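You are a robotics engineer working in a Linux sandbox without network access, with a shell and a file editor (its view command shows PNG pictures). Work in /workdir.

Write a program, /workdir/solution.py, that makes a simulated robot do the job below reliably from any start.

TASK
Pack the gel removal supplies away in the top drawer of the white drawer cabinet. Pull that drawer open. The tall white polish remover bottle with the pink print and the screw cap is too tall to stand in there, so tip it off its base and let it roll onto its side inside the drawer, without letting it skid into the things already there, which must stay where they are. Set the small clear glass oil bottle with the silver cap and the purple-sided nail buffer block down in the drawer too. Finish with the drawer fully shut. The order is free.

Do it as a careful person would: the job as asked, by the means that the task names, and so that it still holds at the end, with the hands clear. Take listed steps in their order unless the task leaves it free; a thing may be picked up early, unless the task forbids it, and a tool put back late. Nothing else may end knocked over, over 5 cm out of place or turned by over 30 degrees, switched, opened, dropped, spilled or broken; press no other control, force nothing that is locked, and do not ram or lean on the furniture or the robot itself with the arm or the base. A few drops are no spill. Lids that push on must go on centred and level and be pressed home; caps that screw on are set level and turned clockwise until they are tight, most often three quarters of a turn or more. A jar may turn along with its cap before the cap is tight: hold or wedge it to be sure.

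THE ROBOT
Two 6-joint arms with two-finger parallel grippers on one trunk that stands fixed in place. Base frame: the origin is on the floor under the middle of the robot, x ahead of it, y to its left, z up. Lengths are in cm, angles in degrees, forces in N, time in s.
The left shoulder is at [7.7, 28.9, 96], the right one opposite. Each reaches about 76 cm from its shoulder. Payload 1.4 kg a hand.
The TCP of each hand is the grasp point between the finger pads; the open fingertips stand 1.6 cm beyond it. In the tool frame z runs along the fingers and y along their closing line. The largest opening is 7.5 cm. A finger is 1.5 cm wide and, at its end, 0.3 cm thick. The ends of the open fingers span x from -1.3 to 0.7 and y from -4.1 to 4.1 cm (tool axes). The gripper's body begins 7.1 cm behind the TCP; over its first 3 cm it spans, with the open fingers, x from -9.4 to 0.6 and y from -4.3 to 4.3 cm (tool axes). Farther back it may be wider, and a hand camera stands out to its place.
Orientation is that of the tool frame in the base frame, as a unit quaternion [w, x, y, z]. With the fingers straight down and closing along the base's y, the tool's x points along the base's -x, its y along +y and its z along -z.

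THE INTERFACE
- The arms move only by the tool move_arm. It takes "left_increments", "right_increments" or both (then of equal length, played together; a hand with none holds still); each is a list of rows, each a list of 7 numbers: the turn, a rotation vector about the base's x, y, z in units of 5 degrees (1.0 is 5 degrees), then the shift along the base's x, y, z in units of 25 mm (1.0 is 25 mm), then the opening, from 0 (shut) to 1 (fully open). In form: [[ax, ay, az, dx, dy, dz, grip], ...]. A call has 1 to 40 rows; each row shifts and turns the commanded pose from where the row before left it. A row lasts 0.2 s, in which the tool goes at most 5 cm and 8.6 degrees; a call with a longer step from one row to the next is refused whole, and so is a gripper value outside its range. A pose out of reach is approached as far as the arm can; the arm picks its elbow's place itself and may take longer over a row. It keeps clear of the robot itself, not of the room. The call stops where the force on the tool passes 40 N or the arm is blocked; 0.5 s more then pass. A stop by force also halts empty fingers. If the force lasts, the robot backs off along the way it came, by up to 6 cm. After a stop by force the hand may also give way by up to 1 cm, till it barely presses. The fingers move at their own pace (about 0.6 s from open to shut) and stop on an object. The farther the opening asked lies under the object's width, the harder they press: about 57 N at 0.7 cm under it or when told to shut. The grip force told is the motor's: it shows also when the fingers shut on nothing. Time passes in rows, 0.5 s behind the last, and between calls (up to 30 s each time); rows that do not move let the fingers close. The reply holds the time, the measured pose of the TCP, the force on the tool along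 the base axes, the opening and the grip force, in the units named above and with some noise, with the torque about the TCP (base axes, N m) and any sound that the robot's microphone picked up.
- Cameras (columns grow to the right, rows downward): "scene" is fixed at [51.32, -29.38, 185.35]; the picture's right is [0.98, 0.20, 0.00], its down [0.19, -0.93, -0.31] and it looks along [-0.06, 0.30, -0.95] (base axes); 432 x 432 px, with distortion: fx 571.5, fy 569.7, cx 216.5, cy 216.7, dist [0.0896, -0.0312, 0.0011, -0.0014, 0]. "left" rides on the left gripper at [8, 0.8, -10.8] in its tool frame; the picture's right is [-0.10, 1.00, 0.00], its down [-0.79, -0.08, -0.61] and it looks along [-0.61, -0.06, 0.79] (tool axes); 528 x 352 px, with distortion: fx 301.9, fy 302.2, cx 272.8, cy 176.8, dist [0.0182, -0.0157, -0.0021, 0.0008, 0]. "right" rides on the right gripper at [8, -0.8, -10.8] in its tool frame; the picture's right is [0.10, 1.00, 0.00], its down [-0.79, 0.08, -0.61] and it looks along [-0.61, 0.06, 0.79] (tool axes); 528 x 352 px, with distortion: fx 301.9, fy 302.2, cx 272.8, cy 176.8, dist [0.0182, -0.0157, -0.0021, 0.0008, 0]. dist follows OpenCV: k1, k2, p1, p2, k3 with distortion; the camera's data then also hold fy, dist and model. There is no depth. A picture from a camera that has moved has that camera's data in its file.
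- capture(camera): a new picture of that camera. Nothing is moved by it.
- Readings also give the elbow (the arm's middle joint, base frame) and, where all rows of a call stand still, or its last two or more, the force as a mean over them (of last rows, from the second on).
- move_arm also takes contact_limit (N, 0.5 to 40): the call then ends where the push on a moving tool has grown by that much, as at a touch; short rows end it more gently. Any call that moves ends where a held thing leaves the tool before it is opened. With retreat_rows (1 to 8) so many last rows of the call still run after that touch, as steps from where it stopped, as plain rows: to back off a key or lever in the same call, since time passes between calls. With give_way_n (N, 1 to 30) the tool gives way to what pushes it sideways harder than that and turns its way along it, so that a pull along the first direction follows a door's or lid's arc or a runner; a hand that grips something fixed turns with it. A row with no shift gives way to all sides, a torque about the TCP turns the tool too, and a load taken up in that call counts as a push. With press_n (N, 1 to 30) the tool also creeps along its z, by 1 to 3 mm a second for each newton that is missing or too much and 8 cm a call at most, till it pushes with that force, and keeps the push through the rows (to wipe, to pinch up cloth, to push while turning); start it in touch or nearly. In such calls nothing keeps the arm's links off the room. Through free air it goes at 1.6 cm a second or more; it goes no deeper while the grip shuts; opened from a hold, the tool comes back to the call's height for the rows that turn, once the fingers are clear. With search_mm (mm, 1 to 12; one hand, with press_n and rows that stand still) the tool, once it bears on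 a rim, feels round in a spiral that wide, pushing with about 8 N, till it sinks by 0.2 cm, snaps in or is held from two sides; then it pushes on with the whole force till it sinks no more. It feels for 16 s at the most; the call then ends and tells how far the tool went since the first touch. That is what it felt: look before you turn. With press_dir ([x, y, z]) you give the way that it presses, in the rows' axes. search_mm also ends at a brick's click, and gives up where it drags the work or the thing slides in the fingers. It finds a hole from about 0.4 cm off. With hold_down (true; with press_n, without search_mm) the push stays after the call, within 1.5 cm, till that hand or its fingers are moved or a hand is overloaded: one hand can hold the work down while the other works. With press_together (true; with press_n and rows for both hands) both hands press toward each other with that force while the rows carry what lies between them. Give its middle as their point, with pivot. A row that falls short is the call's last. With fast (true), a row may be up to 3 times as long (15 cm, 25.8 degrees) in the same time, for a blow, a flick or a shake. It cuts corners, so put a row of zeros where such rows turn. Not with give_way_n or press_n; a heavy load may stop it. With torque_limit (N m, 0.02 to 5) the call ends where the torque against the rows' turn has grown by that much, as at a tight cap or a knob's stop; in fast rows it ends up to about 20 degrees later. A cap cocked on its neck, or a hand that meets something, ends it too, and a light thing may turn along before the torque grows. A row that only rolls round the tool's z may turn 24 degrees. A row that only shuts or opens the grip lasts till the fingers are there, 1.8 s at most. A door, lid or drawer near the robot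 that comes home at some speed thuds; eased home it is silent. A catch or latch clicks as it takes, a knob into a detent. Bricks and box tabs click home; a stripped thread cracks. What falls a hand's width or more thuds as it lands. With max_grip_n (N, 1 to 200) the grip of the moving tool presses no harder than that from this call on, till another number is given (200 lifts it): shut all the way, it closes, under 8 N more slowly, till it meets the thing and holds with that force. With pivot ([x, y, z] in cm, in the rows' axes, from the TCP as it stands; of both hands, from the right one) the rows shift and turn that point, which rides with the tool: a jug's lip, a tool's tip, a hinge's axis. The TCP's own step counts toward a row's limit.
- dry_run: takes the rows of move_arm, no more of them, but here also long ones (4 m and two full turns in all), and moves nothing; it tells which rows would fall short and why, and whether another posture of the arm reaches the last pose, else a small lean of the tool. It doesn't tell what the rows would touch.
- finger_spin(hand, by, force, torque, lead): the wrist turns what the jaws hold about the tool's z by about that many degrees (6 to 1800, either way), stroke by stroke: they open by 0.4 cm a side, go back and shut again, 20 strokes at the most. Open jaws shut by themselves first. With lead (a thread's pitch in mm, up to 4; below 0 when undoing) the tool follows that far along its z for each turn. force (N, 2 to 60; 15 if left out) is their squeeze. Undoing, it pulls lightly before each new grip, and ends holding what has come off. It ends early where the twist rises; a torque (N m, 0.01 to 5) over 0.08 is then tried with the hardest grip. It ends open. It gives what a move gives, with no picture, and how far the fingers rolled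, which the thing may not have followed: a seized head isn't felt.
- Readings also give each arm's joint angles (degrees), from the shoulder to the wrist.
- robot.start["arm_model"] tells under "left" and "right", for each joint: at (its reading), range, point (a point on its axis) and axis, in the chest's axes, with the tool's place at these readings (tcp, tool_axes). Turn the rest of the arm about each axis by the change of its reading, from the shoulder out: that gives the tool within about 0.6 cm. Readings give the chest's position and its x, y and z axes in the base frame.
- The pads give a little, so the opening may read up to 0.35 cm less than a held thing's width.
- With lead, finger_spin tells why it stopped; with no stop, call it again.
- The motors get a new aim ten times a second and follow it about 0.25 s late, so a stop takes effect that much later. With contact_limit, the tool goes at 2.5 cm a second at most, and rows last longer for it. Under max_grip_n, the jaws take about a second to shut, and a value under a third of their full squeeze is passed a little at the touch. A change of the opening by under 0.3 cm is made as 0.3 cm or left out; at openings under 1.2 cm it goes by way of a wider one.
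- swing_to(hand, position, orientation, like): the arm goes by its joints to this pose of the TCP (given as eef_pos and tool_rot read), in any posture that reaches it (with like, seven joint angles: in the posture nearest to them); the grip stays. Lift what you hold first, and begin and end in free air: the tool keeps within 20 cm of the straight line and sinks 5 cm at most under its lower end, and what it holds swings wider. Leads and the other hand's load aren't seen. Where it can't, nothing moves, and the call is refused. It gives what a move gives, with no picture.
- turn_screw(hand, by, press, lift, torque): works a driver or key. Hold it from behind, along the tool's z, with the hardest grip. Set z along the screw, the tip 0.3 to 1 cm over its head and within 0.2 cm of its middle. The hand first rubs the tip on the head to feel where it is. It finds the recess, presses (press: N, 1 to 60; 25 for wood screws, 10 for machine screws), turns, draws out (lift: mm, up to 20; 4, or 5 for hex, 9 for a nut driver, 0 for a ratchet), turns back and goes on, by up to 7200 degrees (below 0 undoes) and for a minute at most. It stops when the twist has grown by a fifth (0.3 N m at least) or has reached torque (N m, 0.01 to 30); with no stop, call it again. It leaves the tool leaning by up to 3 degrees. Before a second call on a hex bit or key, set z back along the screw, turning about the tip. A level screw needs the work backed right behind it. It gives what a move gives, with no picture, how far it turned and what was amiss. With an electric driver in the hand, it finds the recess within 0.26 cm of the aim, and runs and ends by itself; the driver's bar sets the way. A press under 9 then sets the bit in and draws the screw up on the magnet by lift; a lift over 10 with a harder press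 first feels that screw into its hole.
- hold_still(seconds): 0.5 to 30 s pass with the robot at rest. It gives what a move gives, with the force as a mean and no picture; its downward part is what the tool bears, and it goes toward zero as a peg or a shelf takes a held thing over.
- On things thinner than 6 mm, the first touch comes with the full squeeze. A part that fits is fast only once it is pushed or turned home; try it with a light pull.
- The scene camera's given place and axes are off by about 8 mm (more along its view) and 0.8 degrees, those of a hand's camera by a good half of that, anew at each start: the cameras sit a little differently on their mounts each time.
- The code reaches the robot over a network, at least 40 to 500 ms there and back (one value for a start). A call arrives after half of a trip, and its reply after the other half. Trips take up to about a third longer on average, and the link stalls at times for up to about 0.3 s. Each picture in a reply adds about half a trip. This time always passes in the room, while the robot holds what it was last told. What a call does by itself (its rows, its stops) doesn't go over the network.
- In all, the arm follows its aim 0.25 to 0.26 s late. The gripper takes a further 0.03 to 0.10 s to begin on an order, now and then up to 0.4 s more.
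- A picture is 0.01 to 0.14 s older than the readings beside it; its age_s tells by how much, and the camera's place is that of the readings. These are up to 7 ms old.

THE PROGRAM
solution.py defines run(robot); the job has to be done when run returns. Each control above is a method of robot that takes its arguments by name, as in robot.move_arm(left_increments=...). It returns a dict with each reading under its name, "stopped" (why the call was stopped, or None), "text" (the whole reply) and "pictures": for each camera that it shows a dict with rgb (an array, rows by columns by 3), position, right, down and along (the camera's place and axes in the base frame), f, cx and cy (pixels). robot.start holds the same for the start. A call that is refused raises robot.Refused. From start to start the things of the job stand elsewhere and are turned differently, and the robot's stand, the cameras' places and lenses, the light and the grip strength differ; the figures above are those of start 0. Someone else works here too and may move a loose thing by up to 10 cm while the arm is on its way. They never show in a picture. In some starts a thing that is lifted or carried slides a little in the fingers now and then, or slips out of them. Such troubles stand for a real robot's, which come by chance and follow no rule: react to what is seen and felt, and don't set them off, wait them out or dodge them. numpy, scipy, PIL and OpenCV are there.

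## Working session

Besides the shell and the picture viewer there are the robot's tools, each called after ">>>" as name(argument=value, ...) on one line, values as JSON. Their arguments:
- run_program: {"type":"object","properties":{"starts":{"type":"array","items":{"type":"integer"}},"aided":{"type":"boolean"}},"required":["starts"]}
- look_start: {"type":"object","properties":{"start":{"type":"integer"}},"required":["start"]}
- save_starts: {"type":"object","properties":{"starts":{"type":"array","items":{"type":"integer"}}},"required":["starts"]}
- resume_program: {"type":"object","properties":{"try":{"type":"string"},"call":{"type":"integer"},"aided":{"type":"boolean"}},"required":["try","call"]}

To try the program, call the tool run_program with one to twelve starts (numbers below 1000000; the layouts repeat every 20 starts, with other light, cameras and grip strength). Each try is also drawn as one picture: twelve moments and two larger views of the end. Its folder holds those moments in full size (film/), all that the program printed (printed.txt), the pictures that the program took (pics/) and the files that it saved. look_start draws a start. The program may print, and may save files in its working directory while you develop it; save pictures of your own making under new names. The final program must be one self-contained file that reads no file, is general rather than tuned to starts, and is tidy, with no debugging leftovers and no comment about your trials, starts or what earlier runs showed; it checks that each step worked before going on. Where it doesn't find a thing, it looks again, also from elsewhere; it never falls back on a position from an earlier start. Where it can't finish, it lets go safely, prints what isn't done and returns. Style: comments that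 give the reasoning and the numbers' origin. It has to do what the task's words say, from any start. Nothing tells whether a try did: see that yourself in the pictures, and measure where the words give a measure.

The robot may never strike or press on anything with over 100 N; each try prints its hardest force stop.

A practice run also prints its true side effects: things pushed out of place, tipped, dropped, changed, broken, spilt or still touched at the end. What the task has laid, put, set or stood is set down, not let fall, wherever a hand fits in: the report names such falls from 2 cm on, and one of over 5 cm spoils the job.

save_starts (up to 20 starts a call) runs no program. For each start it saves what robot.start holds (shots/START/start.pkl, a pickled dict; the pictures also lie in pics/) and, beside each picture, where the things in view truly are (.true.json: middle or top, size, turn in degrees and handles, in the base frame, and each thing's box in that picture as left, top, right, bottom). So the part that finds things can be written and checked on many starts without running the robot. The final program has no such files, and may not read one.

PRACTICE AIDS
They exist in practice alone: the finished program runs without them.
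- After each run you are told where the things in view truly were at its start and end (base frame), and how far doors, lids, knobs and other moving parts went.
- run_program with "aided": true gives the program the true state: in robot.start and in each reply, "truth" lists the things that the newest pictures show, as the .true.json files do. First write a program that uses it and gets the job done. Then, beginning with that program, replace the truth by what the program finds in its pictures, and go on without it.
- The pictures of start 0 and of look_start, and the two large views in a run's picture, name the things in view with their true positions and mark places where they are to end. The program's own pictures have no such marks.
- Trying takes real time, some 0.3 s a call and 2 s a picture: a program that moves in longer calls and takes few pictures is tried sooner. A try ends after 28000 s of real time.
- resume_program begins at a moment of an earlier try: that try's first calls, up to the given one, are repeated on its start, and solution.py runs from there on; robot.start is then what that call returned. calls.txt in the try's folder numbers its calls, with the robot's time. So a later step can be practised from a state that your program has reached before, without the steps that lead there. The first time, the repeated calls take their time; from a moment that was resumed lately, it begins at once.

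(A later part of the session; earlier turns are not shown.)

```bash
cd /workdir && wc -l src/*.py && cat b.sh
```

```text
   72 src/10_geometry.py
   55 src/15_camera.py
  104 src/20_arm.py
  180 src/30_room.py
  280 src/40_body.py
  194 src/50_sight.py
  102 src/52_furniture.py
   98 src/55_find.py
  305 src/60_plans.py
  462 src/70_job.py
 1852 total
cd /workdir; cat src/[1-7]*.py "$@" > solution.py; python -m pyflakes solution.py 2>/dev/null; python -c "import solution"
```

```bash
cd /workdir && cat src/10_geometry.py src/15_camera.py src/20_arm.py src/30_room.py
```

```text
import collections
import copy
import itertools

import cv2
import numpy as np
from scipy.spatial.transform import Rotation

# --------------------------------------------------------------------------
# Geometry.  Lengths are in cm and angles in degrees throughout.
# --------------------------------------------------------------------------

UP = np.array([0.0, 0.0, 1.0])
HANDS = ("left", "right")


def unit(v):
    v = np.asarray(v, float)
    return v / np.linalg.norm(v, axis=-1, keepdims=True)


def turn(axis, angle):
    """Rotation matrices about the axis 0, 1 or 2 (x, y, z); angle may be an array."""
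    a = np.radians(np.asarray(angle, float))
    i, j = (axis + 1) % 3, (axis + 2) % 3
    R = np.zeros(a.shape + (3, 3))
    R[..., axis, axis] = 1
    R[..., i, i] = R[..., j, j] = np.cos(a)
    R[..., j, i] = np.sin(a)
    R[..., i, j] = -np.sin(a)
    return R


def from_rotvec(v):
    return Rotation.from_rotvec(np.array(v, float), degrees=True).as_matrix()


def to_rotvec(R):
    return Rotation.from_matrix(R).as_rotvec(degrees=True)


def apply(R, v):
    """R @ v over stacks of matrices and vectors."""
    return (R @ np.asarray(v, float)[..., None])[..., 0]


def heading(angle):
    a = np.radians(angle)
    return np.stack([np.cos(a), np.sin(a), np.zeros_like(a)], -1)


def bearing(v):
    return np.degrees(np.arctan2(v[..., 1], v[..., 0]))


def wrap(angle, period=360.0):
    return (angle + period / 2) % period - period / 2


def leaning(tilt, towards, roll=0.0):
    """Tool whose fingers point down, swung by tilt towards a compass bearing.

    Without roll the fingers close along a level line and the camera trails.
    """
    return turn(2, towards) @ turn(1, 180.0 - np.asarray(tilt, float)) @ turn(2, roll)


def grid(*axes):
    """All combinations of the given values, as one flat array per axis."""
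    return [g.ravel() for g in np.meshgrid(*[np.asarray(a, float) for a in axes], indexing="ij")]


class View:
    """A picture with its camera: where points show, and what pixels look at."""

    def __init__(self, picture):
        self.rgb = np.asarray(picture["rgb"])
        self.eye = np.array(picture["position"], float)
        self.axes = Rotation.from_matrix(np.c_[picture["right"], picture["down"], picture["along"]]).as_matrix()
        self.focal = np.array([picture["f"], picture.get("fy", picture["f"])], float)
        self.middle = np.array([picture["cx"], picture["cy"]], float)
        self.dist = np.array(picture.get("dist", np.zeros(5)), float)
        self.clear = np.ones(self.rgb.shape[:2], bool)      # False where the own fingers hide the room

    def moved(self, R, about, shift=0.0):
        """The same picture, had the camera been turned about a point and shifted."""
        view = copy.copy(self)
        view.eye, view.axes = about + R @ (self.eye - about) + shift, R @ self.axes
        return view

    def project(self, points):
        """Pixels of points; those behind the camera or far to its side land well outside the picture."""
        local = (np.asarray(points, float) - self.eye) @ self.axes
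        x, y = np.moveaxis(np.clip(local[..., :2] / np.maximum(local[..., 2:], 1e-3), -1.3, 1.3), -1, 0)
        k1, k2, p1, p2, k3 = self.dist
        r2 = np.minimum(x * x + y * y, 1.5)
        gain = 1 + r2 * (k1 + r2 * (k2 + r2 * k3))
        bent = [x * gain + 2 * p1 * x * y + p2 * (r2 + 2 * x * x), y * gain + p1 * (r2 + 2 * y * y) + 2 * p2 * x * y]
        return np.stack(bent, -1) * self.focal + self.middle

    def at_height(self, pixels, z):
        """Where the pixels' rays come down to a height."""
        pixels = np.asarray(pixels, float)
        flat = ((pixels - self.middle) / self.focal).reshape(-1, 1, 2)
        flat = cv2.undistortPoints(flat, np.eye(3), self.dist).reshape(pixels.shape)
        ray = np.concatenate([flat, np.ones_like(flat[..., :1])], -1) @ self.axes.T
        return self.eye + ray * (z - self.eye[2]) / np.minimum(ray[..., 2:], -1e-3)

    def sample(self, image, pixels):
        """Interpolated values of an image at pixels, 0 outside."""
        flat = np.asarray(pixels, np.float32).reshape(-1, 2)
        rows = np.concatenate([flat, np.zeros((1024 - len(flat) % 1024, 2), np.float32)]).reshape(-1, 1024, 2)
        values = cv2.remap(image, rows, None, cv2.INTER_LINEAR).reshape((-1,) + image.shape[2:])
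        return values[:len(flat)].reshape(np.shape(pixels)[:-1] + image.shape[2:])

    def shows(self, pixels):
        return self.sample(self.clear.astype(np.float32), pixels) > 0.99

    def hide(self, points, margin):
        """Mark a convex body's outline, widened by so many pixels, as not showing the room."""
        mask = np.zeros(self.clear.shape, np.uint8)
        hull = cv2.convexHull(self.project(points).round().astype(np.int32))
        cv2.fillConvexPoly(mask, hull, 1)
        cv2.polylines(mask, [hull], True, 1, 2 * margin + 1)
        self.clear = self.clear & (mask == 0)


# --------------------------------------------------------------------------
# The arms.  Link lengths are those of robot.start["arm_model"].
# --------------------------------------------------------------------------

SHOULDER_Z = 96.0
SHOULDER_OUT = 2.0                          # from the first joint's axis to the second's
UPPER_ARM = 26.4
FOREARM = np.hypot(24.5, 6.0)
FOREARM_KINK = np.degrees(np.arctan2(6.0, 24.5))
WRIST_LINK = 7.4
WRIST_TO_TCP = np.array([4.4, 0.0, 16.63])  # tool axes
FLANGE = turn(1, 90.0)                      # the tool's axes with the arm pointing ahead

# Joints as used here: bearing, shoulder, elbow, wrist pitch, wrist swing, roll.
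# They stay 2 degrees or more inside their ranges.  The elbow stays bent, which leaves 0.8 cm of reach
# in hand: a straight arm can't be steered along its length, and reads forces far too high.
LEAST_BEND = 20.0
JOINT_LOW = np.array([-140.0, -86.0, FOREARM_KINK + LEAST_BEND, -86.0, -86.0, -116.0])
JOINT_HIGH = np.array([140.0, 116.0, 173.0, 86.0, 86.0, 116.0])

# A finger's corners in the tool's frame: x, z and how thick it is there.
FINGER = [(-1.3, 1.6, 0.3), (0.7, 1.6, 0.3), (0.7, -5.2, 2.6), (0.7, -7.1, 2.6), (-9.4, -5.2, 2.6), (-9.4, -7.1, 2.6)]


def finger_bodies(gap):
    """The corners of the two fingers and of the palm (tool frame)."""
    fingers = [[(x, s * (gap / 2 + y), z) for x, z, thick in FINGER for y in (0, thick)] for s in (-1, 1)]
    return [np.array(f) for f in fingers] + [np.stack(grid((-9.4, 0.6), (-6.5, 6.5), (-6.7, -8.0)), -1)]


class Arm:
    """Closed-form kinematics of one arm, over stacks of poses (base frame)."""

    def __init__(self, start, hand):
        self.hand = hand
        self.side = 1.0 if hand == "left" else -1.0
        foot = np.add(start["arm_model"][hand]["point"][0], start["chest position"])
        self.foot = np.array([foot[0], foot[1], SHOULDER_Z])

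    def forward(self, q):
        """TCP, tool axes, and the points shoulder, elbow, wrist pitch axis, wrist."""
        q = np.asarray(q, float)
        out = heading(q[..., 0])

        def link(length, from_vertical):
            a = np.radians(from_vertical)[..., None]
            return length * (np.sin(a) * out + np.cos(a) * UP)

        pitch = q[..., 1] + q[..., 2] + q[..., 3]
        shoulder = self.foot + SHOULDER_OUT * out
        elbow = shoulder + link(UPPER_ARM, q[..., 1])
        knuckle = elbow + link(FOREARM, q[..., 1] + q[..., 2] - FOREARM_KINK)
        wrist = knuckle + link(WRIST_LINK, pitch)
        R = turn(2, q[..., 0]) @ turn(1, pitch - 90) @ turn(2, q[..., 4]) @ turn(0, q[..., 5]) @ FLANGE
        return wrist + R @ WRIST_TO_TCP, R, (shoulder, elbow, knuckle, wrist)

    def inverse(self, p, R):
        """The joints that come nearest to a pose, and how many degrees they have to spare (0: out of reach)."""
        wrist = p - R @ WRIST_TO_TCP - self.foot
        way = bearing(wrist)
        M = turn(2, -way) @ R @ FLANGE.T
        swing = np.degrees(np.arcsin(np.clip(M[..., 1, 0], -1, 1)))
        droop = np.arctan2(-M[..., 2, 0], M[..., 0, 0])
        roll = np.degrees(np.arctan2(-M[..., 1, 2], M[..., 1, 1]))
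        x = np.hypot(wrist[..., 0], wrist[..., 1]) - SHOULDER_OUT - WRIST_LINK * np.cos(droop)
        z = wrist[..., 2] + WRIST_LINK * np.sin(droop)
        cosine = (x * x + z * z - UPPER_ARM ** 2 - FOREARM ** 2) / (2 * UPPER_ARM * FOREARM)
        bend = np.arccos(np.clip(cosine, -1, np.cos(np.radians(LEAST_BEND))))
        lift = np.degrees(np.arctan2(x, z) - np.arctan2(FOREARM * np.sin(bend), UPPER_ARM + FOREARM * np.cos(bend)))
        elbow = np.degrees(bend) + FOREARM_KINK
        pitch = wrap(np.degrees(droop) + 90 - lift - elbow)
        q = np.clip(np.stack(np.broadcast_arrays(way, lift, elbow, pitch, swing, roll), -1), JOINT_LOW, JOINT_HIGH)
        return q, np.minimum(q - JOINT_LOW, JOINT_HIGH - q).min(-1).round(6)

    def balls(self, q, gap):
        """The arm as balls: centres, radii, and how many of the first ones are fingertips.

        The hand's measures are those of the data sheet and of its outline in the cameras.
        """
        p, R, (shoulder, elbow, knuckle, wrist) = self.forward(q)
        tips, hand = [], []
        for s in (-1, 1):
            y = s * gap / 2
            tips += [(x, y + s * 0.2, 1.3, 0.3) for x in (-1.0, 0.4)]
            tips += [(x, y + s * 0.35, 0.0, 0.4) for x in (-2.2, -1.0, 0.3)]
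            hand += [(x, y + s * 0.6, -2.0, 0.7) for x in (-3.7, -1.9, 0.0)]
            hand += [(x, y + s * 0.9, -4.3, 1.0) for x in (-6.0, -3.2, -0.3)]
            hand += [(x, y + s * 1.2, -6.4, 1.4) for x in (-8.3, -5.6, -3.0, -0.6)]
        hand += [(x, y, -8.7, 1.6) for x in (-7.9, -4.4, -0.9) for y in (-3.0, 0.0, 3.0)]
        hand += [(-4.4, 0.0, z, 3.1) for z in (-11.5, -14.5, -17.5)]
        hand += [(x, 0.0, -12.0, 0.7) for x in (0.5, 2.0, 3.5, 5.0, 6.5)]      # the camera's stalk
        hand += [(8.7, 0.8 * self.side, -11.7, 1.9)]                            # the camera
        local = np.array(tips + hand)
        centres = [p[..., None, :] + local[:, :3] @ np.swapaxes(R, -1, -2)]
        radii = list(local[:, 3])
        motor = np.cross(unit(wrist - knuckle), np.cross(UP, heading(np.asarray(q)[..., 0])))
        links = [(wrist + 6.8 * motor, 4.3), (knuckle + 3.0 * motor, 4.0)]
        links += [(knuckle + f * (elbow - knuckle), 4.2) for f in np.linspace(0, 1, 6)]
        links += [(elbow + f * (shoulder - elbow), 4.2) for f in (0.2, 0.4)]
        centres += [c[..., None, :] for c, _ in links]
        radii += [r for _, r in links]
        return np.concatenate(centres, -2), np.array(radii), len(tips)


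# --------------------------------------------------------------------------
# The furniture, in the room's frame: the origin is on the floor under the
# middle of the shut top drawer's handle, u runs into the cabinet, v to its
# left.  The measures were taken from pictures of the furniture; where it
# stands is found anew in every run.
# --------------------------------------------------------------------------

HANDLE_Z = 60.7
FRONT_U = 4.3               # the cabinet's front, behind the handle's bar
CABINET_HALF = 18.0
CABINET_Z = 67.9
GAP_TOP_Z = 65.9            # the dark gap over the top drawer; five more drawers follow
GAP_PITCH = 10.6
GAP_HALF = 15.65            # the gaps beside the drawers
INSIDE_U = 6.0              # the inside of the shut drawer begins here
INSIDE_LENGTH = 44.0
INSIDE_HALF = 14.0
DRAWER_Z = 56.55
DRAWER_RIM_Z = 64.0
DESK_Z = 76.0
DESK_U = -28.0              # the desk's front edge
DESK_V = 22.8               # its edge beside the cabinet
WALL_V = -56.0

# The robot's plate, shoulders, pedestal and mast (base frame: x, y and z ranges), as dry_run bounds them.
TRUNK = [(-6, 16.3, -42.5, 42.5, 79.6, 90), (1, 14, 24.5, 35.5, 90, 99), (1, 14, -35.5, -24.5, 90, 99),
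         (0, 10, -6.5, 6.5, 0, 80), (-5, 1, -3, 3, 90, 150)]


class Box:
    """An upright box, turned by yaw about the vertical (base frame)."""

    def __init__(self, centre, size, yaw=0.0):
        self.centre = np.array(centre, float)
        self.half = np.array(size, float) / 2
        self.yaw = float(yaw)

    def distance(self, points):
        """Signed distance of points from the box."""
        d = np.abs((points - self.centre) @ turn(2, self.yaw)) - self.half
        return np.sqrt((np.maximum(d, 0) ** 2).sum(-1)) + np.minimum(d.max(-1), 0)

    def corners(self):
        return self.centre + (np.stack(grid(*[(-1, 1)] * 3), -1) * self.half) @ turn(2, self.yaw).T


TRUNK_BOXES = [Box(np.add(t[0::2], t[1::2]) / 2, np.subtract(t[1::2], t[0::2])) for t in TRUNK]


class UnknownRoom:
    """Till the furniture is found, the hands stay about as high as they start."""

    def supports(self):
        return [Box((0, 0, 0), (400, 400, 2 * 90))]

    def obstacles(self, without=()):
        return TRUNK_BOXES


class Room:
    """Where the furniture stands, how far the drawer is out, and what lies about."""

    def __init__(self, origin, yaw):
        self.origin = np.array([origin[0], origin[1], 0.0])
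        self.yaw = float(yaw)
        self.pull = 0.0
        self.things = {}        # the things to pack, by name
        self.missing = {}       # those that have to be looked for, with where they last were, if anywhere
        self.contents = []      # boxes round what was in the drawer already

    @property
    def axes(self):
        return turn(2, self.yaw)

    def to_base(self, points):
        return np.asarray(points, float) @ self.axes.T + self.origin

    def to_room(self, points):
        return (np.asarray(points, float) - self.origin) @ self.axes

    def box(self, *ranges):
        low, high = np.array(ranges[0::2], float), np.array(ranges[1::2], float)
        return Box(self.to_base((low + high) / 2), high - low, self.yaw)

    def supports(self):
        """What things stand on.  Fingertips have to come close to these."""
        return [self.box(DESK_U, 60, DESK_V, 160, 0, DESK_Z),
                self.box(1, 60, DESK_V + 3, 160, 0, DESK_Z + 2.5),      # towel, wipes and drill lie back there
                self.box(INSIDE_U - self.pull, 10, -INSIDE_HALF, INSIDE_HALF, 55.5, DRAWER_Z)]

    def drawer_parts(self):
        front = FRONT_U - self.pull
        return [self.box(front, INSIDE_U - self.pull, -GAP_HALF, GAP_HALF, 55.5, GAP_TOP_Z),
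                self.box(front - 4.4, front, -6.3, 6.3, HANDLE_Z - 0.6, HANDLE_Z + 0.8),
                self.box(front, 10, INSIDE_HALF, INSIDE_HALF + 0.6, 55.5, DRAWER_RIM_Z),
                self.box(front, 10, -INSIDE_HALF - 0.6, -INSIDE_HALF, 55.5, DRAWER_RIM_Z)]

    def fixtures(self):
        return [self.box(FRONT_U, 55, -CABINET_HALF, CABINET_HALF, 0, CABINET_Z),
                self.box(FRONT_U + 2.5, 55, -CABINET_HALF, CABINET_HALF, 0, CABINET_Z + 4),  # with its towels
                self.box(-0.6, FRONT_U, -6.3, 6.3, 0, HANDLE_Z - GAP_PITCH + 1),             # the lower handles
                self.box(-200, 200, WALL_V - 10, WALL_V, 0, 250), *TRUNK_BOXES]

    def obstacles(self, without=()):
        """All but the supports.  without may name things, and "drawer" for all that moves with it."""
        boxes = self.fixtures() + [t.box() for name, t in self.things.items()
                                   if name not in without and not ("drawer" in without and self.in_drawer(t.centre))]
        # What is missing may stand anywhere on the desk.
        boxes += [self.box(DESK_U, 60, DESK_V, 160, 0, DESK_Z + max(SIZE[name])) for name in self.missing]
        return boxes if "drawer" in without else boxes + self.drawer_parts() + self.contents

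    def in_drawer(self, point):
        u, v, z = self.to_room(point)
        return abs(v) < INSIDE_HALF and 0 < u + self.pull - INSIDE_U < INSIDE_LENGTH and DRAWER_Z - 2 < z < GAP_TOP_Z

    def slide(self, pull):
        """The drawer has moved, with all that is in it."""
        for body in self.contents + [t for t in self.things.values() if self.in_drawer(t.centre)]:
            body.centre += (self.pull - pull) * self.axes[:, 0]
        self.pull = pull

    def footing(self):
        """Spots where a thing may rest: on the desk, and on the open drawer's floor clear of its contents."""
        desk = grid(np.arange(DESK_U, 25, 0.8), np.arange(DESK_V, 78, 0.8), [DESK_Z])
        floor = grid(np.arange(INSIDE_U - self.pull + 1, FRONT_U + 2, 0.8), np.arange(-12.8, 13, 0.8), [DRAWER_Z])
        feet = self.to_base(np.c_[desk, floor].T)
        for box in self.contents:
            feet = feet[box.distance(feet) > 0.5]
        return feet

    def lose(self, name, near=None):
        self.things.pop(name, None)
        self.missing[name] = near

    def note(self, thing):
        """Enter a thing as found, resting on the desk or the drawer's floor."""
        ground = DESK_Z if thing.centre[2] > DESK_Z - 4 else DRAWER_Z
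        self.things[thing.name] = Thing(thing.name, [*thing.centre[:2], ground + thing.height / 2], thing.axes)
        self.missing.pop(thing.name, None)


# --------------------------------------------------------------------------
# The things to pack.  A thing's own z runs from its base to its top.
# --------------------------------------------------------------------------

REMOVER, OIL, BUFFER = "polish remover bottle", "oil bottle", "nail buffer"
SIZE = {REMOVER: (4.8, 4.8, 13.6), OIL: (3.5, 3.5, 7.2), BUFFER: (3.6, 2.7, 1.3)}
SYMMETRY = {REMOVER: 1, OIL: 90, BUFFER: 180}       # standing, it looks the same after so many degrees


class Thing:
    """One of the three things: the middle of its bounding box and its own axes (base frame)."""

    def __init__(self, name, centre, axes):
        self.name = name
        self.size = np.array(SIZE[name])
        self.centre = np.array(centre, float)
        self.axes = np.array(axes, float)

    @property
    def lying(self):
        return self.name != BUFFER and self.axes[2, 2] < 0.7

    @property
    def height(self):
        return self.size[np.abs(self.axes[2]).argmax()]

    def box(self):
        standing = np.abs(self.axes[2]).argmax()
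        a, b = [i for i in range(3) if i != standing]
        return Box(self.centre, self.size[[a, b, standing]], bearing(self.axes[:, a]))

    def balls(self):
        """Centres (base frame) and radii of balls that cover the thing."""
        radius = np.hypot(*self.size[:2]) / 2 if self.name != REMOVER else self.size[0] / 2 + 0.3
        reach = max(self.size[2] / 2 - radius / 2, 0)
        along = np.linspace(-reach, reach, 1 + int(2 * reach / radius))
        return self.centre + along[:, None] * self.axes[:, 2], np.full(len(along), radius)
```

```bash
cd /workdir && cat src/40_body.py
```

```text
# --------------------------------------------------------------------------
# Moving.
# --------------------------------------------------------------------------

FULL_GAP = 7.5
ROW_SHIFT, ROW_TURN = 2.5, 5.0      # the units of move_arm's rows
MAX_ROWS = 40
# Friction leaves each joint this far behind its command; measured by swinging the joints to and fro.
DEAD_BAND = np.array([0.2, 0.65, 0.35, 0.3, 0.3, 0.3])
PARK = {"left": np.array([25.0, -5.0, 110.0, 50.0, 0.0, 0.0]),
        "right": np.array([-25.0, -5.0, 110.0, 50.0, 0.0, 0.0])}


class Trouble(Exception):
    """A step didn't come out as it should."""


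def paced(p, R, speed):
    """A path's poses at the ends of rows of 0.2 s; a turn of 2 degrees counts like a shift of 1 cm."""
    turns = to_rotvec(R[1:] @ np.swapaxes(R[:-1], 1, 2))
    length = np.maximum(np.linalg.norm(np.diff(p, axis=0), axis=1), np.linalg.norm(turns, axis=1) / 2) + 1e-6
    gone = np.r_[0, np.cumsum(length)]
    count = int(np.ceil(gone[-1] / (0.2 * speed))) + 2
    pace = np.minimum(np.minimum(np.arange(1, count + 1), np.arange(count, 0, -1)), 3.0)
    marks = np.r_[0, np.cumsum(pace)] / pace.sum() * gone[-1]
    leg = np.clip(np.searchsorted(gone, marks) - 1, 0, len(length) - 1)
    part = ((marks - gone[leg]) / length[leg])[:, None]
    return p[leg] + part * (p[leg + 1] - p[leg]), from_rotvec(part * turns[leg]) @ R[leg]


class Hand:
    """One arm: where it is, what it would hit, and moves along planned paths.

    The joints are soft, so the tool rests a little off its command (aim).  Each
    joint is led by its dead band, and what is left over in free air (slack) is
    learnt and aimed off.  The softness also makes touching safe: the tool presses
    with about 4 N for each cm that its aim lies beyond what it touches.
    """

    def __init__(self, robot, name, readings):
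        self.robot = robot
        self.name = name
        self.readings = readings        # the latest reply, shared between the hands
        self.arm = Arm(robot.start, name)
        self.aim = self.read_pose()
        self.slack = np.zeros(6)        # aim less reading in free air: shift and rotation vector
        self.skew = np.zeros(3)         # true less read orientation, about the wrist's axes
        self.opening = FULL_GAP
        self.load = None                # what is held: name, its centre and axes in the tool's frame
        self.width = 0.0                # the fingers' gap on it
        self.unloaded = self.slack      # the slack to go back to on letting go
        self.shunned = []               # joint positions at which something went wrong
        self.heard = ""
        self.other = None
        self.room = UnknownRoom()
        self.rng = np.random.default_rng(0)
        # The camera in the tool's frame, with the open fingers in its picture.
        p, R = self.aim
        self.camera = View(robot.start["pictures"][name]).moved(R.T, p, -p)
        mount, score = find_mount(self.camera, self.read("finger_gap"))
        self.mount = mount * (score > 0.2)      # true fits score 0.28 or more
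        self.camera.eye += self.mount
        for body in finger_bodies(FULL_GAP):
            self.camera.hide(body, 12)

    # ---- state

    def read(self, key):
        return self.readings[f"{self.name}_{key}"]

    def read_pose(self):
        w, x, y, z = self.read("tool_rot")
        return np.array(self.read("eef_pos"), float), Rotation.from_quat([x, y, z, w]).as_matrix()

    def joints(self):
        return self.arm.inverse(*self.pose())[0]

    def wrist_axes(self, p, R):
        """The tool's axes without the last joint's roll; the wrist's play turns about these."""
        return R @ turn(2, -self.arm.inverse(p, R)[0][..., 5])

    def skewed(self, p, R, sign):
        """The true pose that goes with a read one (sign 1), or the read pose for a true one (sign -1)."""
        wrist = self.wrist_axes(p, R)
        return p, wrist @ from_rotvec(sign * self.skew) @ np.swapaxes(wrist, -1, -2) @ R

    def pose(self):
        """Where the tool truly is, as far as known."""
        return self.skewed(*self.read_pose(), 1)

    def held(self):
        """The thing in the fingers, where it is now."""
        name, centre, axes = self.load
        p, R = self.pose()
        return Thing(name, p + R @ centre, R @ axes)

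    def look(self):
        """A picture from the hand's camera, placed as truly as is known, with the own fingers marked."""
        p, R = self.read_pose()
        view = View(self.robot.capture(camera=self.name)["pictures"][self.name])
        view.eye += R @ self.mount
        for body in finger_bodies(self.read("finger_gap")):
            view.hide(p + body @ R.T, 3)
        return view.moved(self.pose()[1] @ R.T, p)

    # ---- planning

    def clearance(self, q, gap, without=(), graze=False, now=False):
        """Least distance of the arm from everything else, for a stack of joint positions.

        With graze the fingers may come down close to the desk or the drawer's floor.  Plans
        count on an empty hand and the other arm parked; with now, both are taken as they are.
        """
        centres, radii, tips = self.arm.balls(q, gap)
        if now and self.load:
            p, R, _ = self.arm.forward(q)
            local, more = Thing(*self.load).balls()
            centres = np.concatenate([centres, p[..., None, :] + local @ np.swapaxes(R, -1, -2)], -2)
            radii = np.r_[radii, more]
        leeway = np.where(np.arange(len(radii)) < tips, 3.0, 0.5) if graze else 0.0
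        near = np.min([b.distance(centres) for b in self.room.supports()], 0) + leeway
        for box in self.room.obstacles(without):
            near = np.minimum(near, box.distance(centres))
        theirs, their_radii, _ = self.other.arm.balls(self.other.joints() if now else PARK[self.other.name], FULL_GAP)
        for c, r in zip(theirs[their_radii > 1.5][::2], their_radii[their_radii > 1.5][::2]):
            near = np.minimum(near, np.linalg.norm(centres - c, axis=-1) - r - 4.0)
        return (near - radii).min(-1)

    def margin(self, p, R):
        """How many degrees the joints have to spare when the tool is truly at these poses."""
        return np.minimum(self.arm.inverse(p, R)[1], self.arm.inverse(*self.skewed(p, R, -1))[1])

    def quality(self, p, R, gap, **kind):
        """How well poses can be taken, in cm of clearance; 3 degrees short of a joint's limit count as 1 cm."""
        if not len(p):
            return np.zeros(0)
        q, value = self.arm.inverse(p, R)[0], self.margin(p, R) / 3.0
        for bad in self.shunned:
            value[np.abs(q - bad).max(-1) < 8.0] = 0.0
        reached = value > 0
        if reached.any():
            value[reached] = np.minimum(value[reached], self.clearance(q[reached], gap, **kind))
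        return value

    def shun(self, p, R):
        """Keep later plans away from this pose."""
        self.shunned.append(self.arm.inverse(p, R)[0])

    def route(self, goal):
        """A path through the joints' space, by two points on the way, that keeps well clear of everything."""
        start, rng = self.joints(), self.rng
        share = np.linspace(0, 1, 9)[1:, None]
        ends = self.clearance(np.array([start, goal]), self.opening, now=True)
        for count, spread in ((1, 0.0), (150, 12.0), (600, 35.0)):
            at = np.sort(rng.uniform(0, 1, (count, 2, 1)), 1)
            vias = start + at * (goal - start) + spread * rng.normal(size=(count, 2, 6)) * [0.7, 1, 1, 1, 0.5, 0.5]
            vias[..., 1] -= spread * rng.uniform(0, 2, (count, 1))       # a shoulder that leans back lifts the hand
            vias = np.clip(vias, JOINT_LOW + 3, JOINT_HIGH - 3)
            stops = [np.broadcast_to(start, (count, 6)), vias[:, 0], vias[:, 1], np.broadcast_to(goal, (count, 6))]
            q = np.concatenate([a[:, None] + share * (b - a)[:, None] for a, b in zip(stops, stops[1:])], 1)
            free = self.clearance(q, self.opening, now=True)
            steps = np.abs(np.diff(q, axis=1, prepend=stops[0][:, None])) @ [1, 1, 0.8, 0.4, 0.3, 0.2]
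            cost = (steps * (1 + np.maximum(4.0 - free, 0) ** 2)).sum(1)
            passable = free.min(1) > min(1.5, ends.min() - 0.3)
            if passable.any() and (spread or free.min() > min(4.0, ends.min() - 0.1)):
                best = np.where(passable, cost, np.inf).argmin()
                return np.concatenate([np.linspace(a[best], b[best], 20) for a, b in zip(stops, stops[1:])])
        raise Trouble(f"the {self.name} arm finds no free way")

    # ---- moving

    def send(self, rows, **options):
        """Play rows of (turn, shift); returns why they were stopped, or None."""
        grip = float(np.clip(self.opening / FULL_GAP, 0, 1))
        # A row may go 5 cm and 8.6 degrees at most.
        parts = (np.linalg.norm(rows.reshape(-1, 2, 3), axis=2) // (8.5, 4.9)).max(1).astype(int) + 1
        rows = np.repeat(rows / parts[:, None], parts, 0)
        for first in range(0, len(rows), MAX_ROWS):
            part = rows[first:first + MAX_ROWS]
            scaled = [[*map(float, r[:3] / ROW_TURN), *map(float, r[3:] / ROW_SHIFT), grip] for r in part]
            reply = self.robot.move_arm(**{f"{self.name}_increments": scaled}, **options)
            self.readings.update(reply)
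            self.heard += str(reply.get("heard", ""))
            short = "out of reach" in reply["text"]
            if reply["stopped"] or short:
                # Either way the robot drops the rest of the command and holds where it is.
                self.aim = self.read_pose()
                return reply["stopped"] or "out of reach"
            p, R = self.aim
            for r in part:
                p, R = p + r[3:], from_rotvec(r[:3]) @ R
            self.aim = p, R
        return None

    def follow(self, p, R, speed, strain=0.0):
        """Take the tool through true poses at a speed in cm/s, easing in and out.

        strain is a shift of the aim that is there from the first row on, to keep up a push.
        """
        p, R = self.skewed(np.reshape(p, (-1, 3)), np.reshape(R, (-1, 3, 3)), -1)
        p, R = (np.concatenate([[now], ahead]) for now, ahead in zip(self.read_pose(), (p, R)))
        q = self.arm.inverse(*paced(p, R, speed))[0]
        lead = np.zeros_like(q)
        for i, step in enumerate(np.diff(q, axis=0)):
            lead[i + 1] = np.clip(lead[i] + 4.0 * step, -DEAD_BAND, DEAD_BAND)
        p, R, _ = self.arm.forward(q + lead)
        p, R = p + self.slack[:3] + strain, from_rotvec(self.slack[3:]) @ R

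        # The old aim may lie some way off; it is blended into the path in steps of about 0.7 cm.
        shift, twist = self.aim[0] - p[0], to_rotvec(self.aim[1] @ R[0].T)
        count = int(max(np.linalg.norm(shift), np.linalg.norm(twist) / 2) / 0.7) + 1
        index = np.maximum(np.arange(1 - count, len(p)), 0)
        left = np.clip(1 - np.arange(len(index)) / count, 0, 1)[:, None]
        p, R = p[index] + left * shift, from_rotvec(left * twist) @ R[index]
        return self.send(np.c_[to_rotvec(R[1:] @ np.swapaxes(R[:-1], 1, 2)), np.diff(p, axis=0)])

    def glide(self, p, R, speed):
        """Follow poses through free air, and learn the slack from where the tool comes to rest."""
        stopped = self.follow(p, R, speed)
        p, R = np.reshape(p, (-1, 3))[-1], np.reshape(R, (-1, 3, 3))[-1]
        if stopped:
            self.shun(p, R)
            raise Trouble(f"the {self.name} arm was stopped: {stopped}")
        there, axes = self.pose()
        miss = np.r_[p - there, to_rotvec(R @ axes.T)]
        limit = np.repeat([2.0, 4.0], 3)
        self.slack = np.clip(self.slack + 0.7 * miss, -limit, limit)
        return np.linalg.norm(miss[:3])

    def move(self, p, R=None, speed=8.0, within=np.inf):
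        """Straight through free air, and again till the tool is within so many cm."""
        R = self.pose()[1] if R is None else R
        for attempt in range(3):
            if self.glide(p, R, speed) < within:
                break

    def travel(self, p, R):
        """To a pose by a free way.  Only one arm works at a time."""
        self.other.park()
        self.travel_joints(self.arm.inverse(p, R)[0])

    def travel_joints(self, goal):
        p, R, _ = self.arm.forward(self.route(goal))
        self.glide(p[1:], R[1:], 13.0 if self.load else 18.0)

    def park(self):
        if np.abs(PARK[self.name] - self.joints()).max() > 10:
            self.travel_joints(PARK[self.name])

    def fingers(self, opening, force=None):
        """Open or shut the fingers, and wait for them."""
        self.opening = opening
        self.send(np.zeros((3, 6)), **({"max_grip_n": force} if force else {}))
        return self.read("finger_gap")

    def relax(self):
        """Take the strain off: aim at where the tool is, so that it doesn't jump when it comes free."""
        self.follow(*self.pose(), 8.0)

    def touch_down(self, p, R):
        """Lower the tool to a pose and on, till it stays behind its aim: it then bears on something with 2 to 4 N."""
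        for depth in np.arange(0.3, 4.5, 0.5):
            stopped = self.follow(p - depth * UP, R, 2.5)
            if self.pose()[0][2] - (p[2] - depth) > 0.45:
                return
            if stopped:
                break
        self.shun(p, R)
        raise Trouble(f"the {self.name} hand feels no ground under it")

    def withdraw(self, distance=9.0):
        """Straight up or back along the fingers, whichever is freer."""
        p, R = self.pose()
        ways = unit([UP, UP - R[:, 2], -R[:, 2]])
        stops = p + np.array([0.3, 0.6, 1.0])[:, None, None] * distance * ways
        free = self.clearance(self.arm.inverse(stops, R)[0], self.opening, graze=True, now=True)
        free = np.minimum(np.minimum(free, self.margin(stops, R) / 3), 2.0)
        self.follow(stops[-1, free.sum(0).argmax()], R, 7.0)
```

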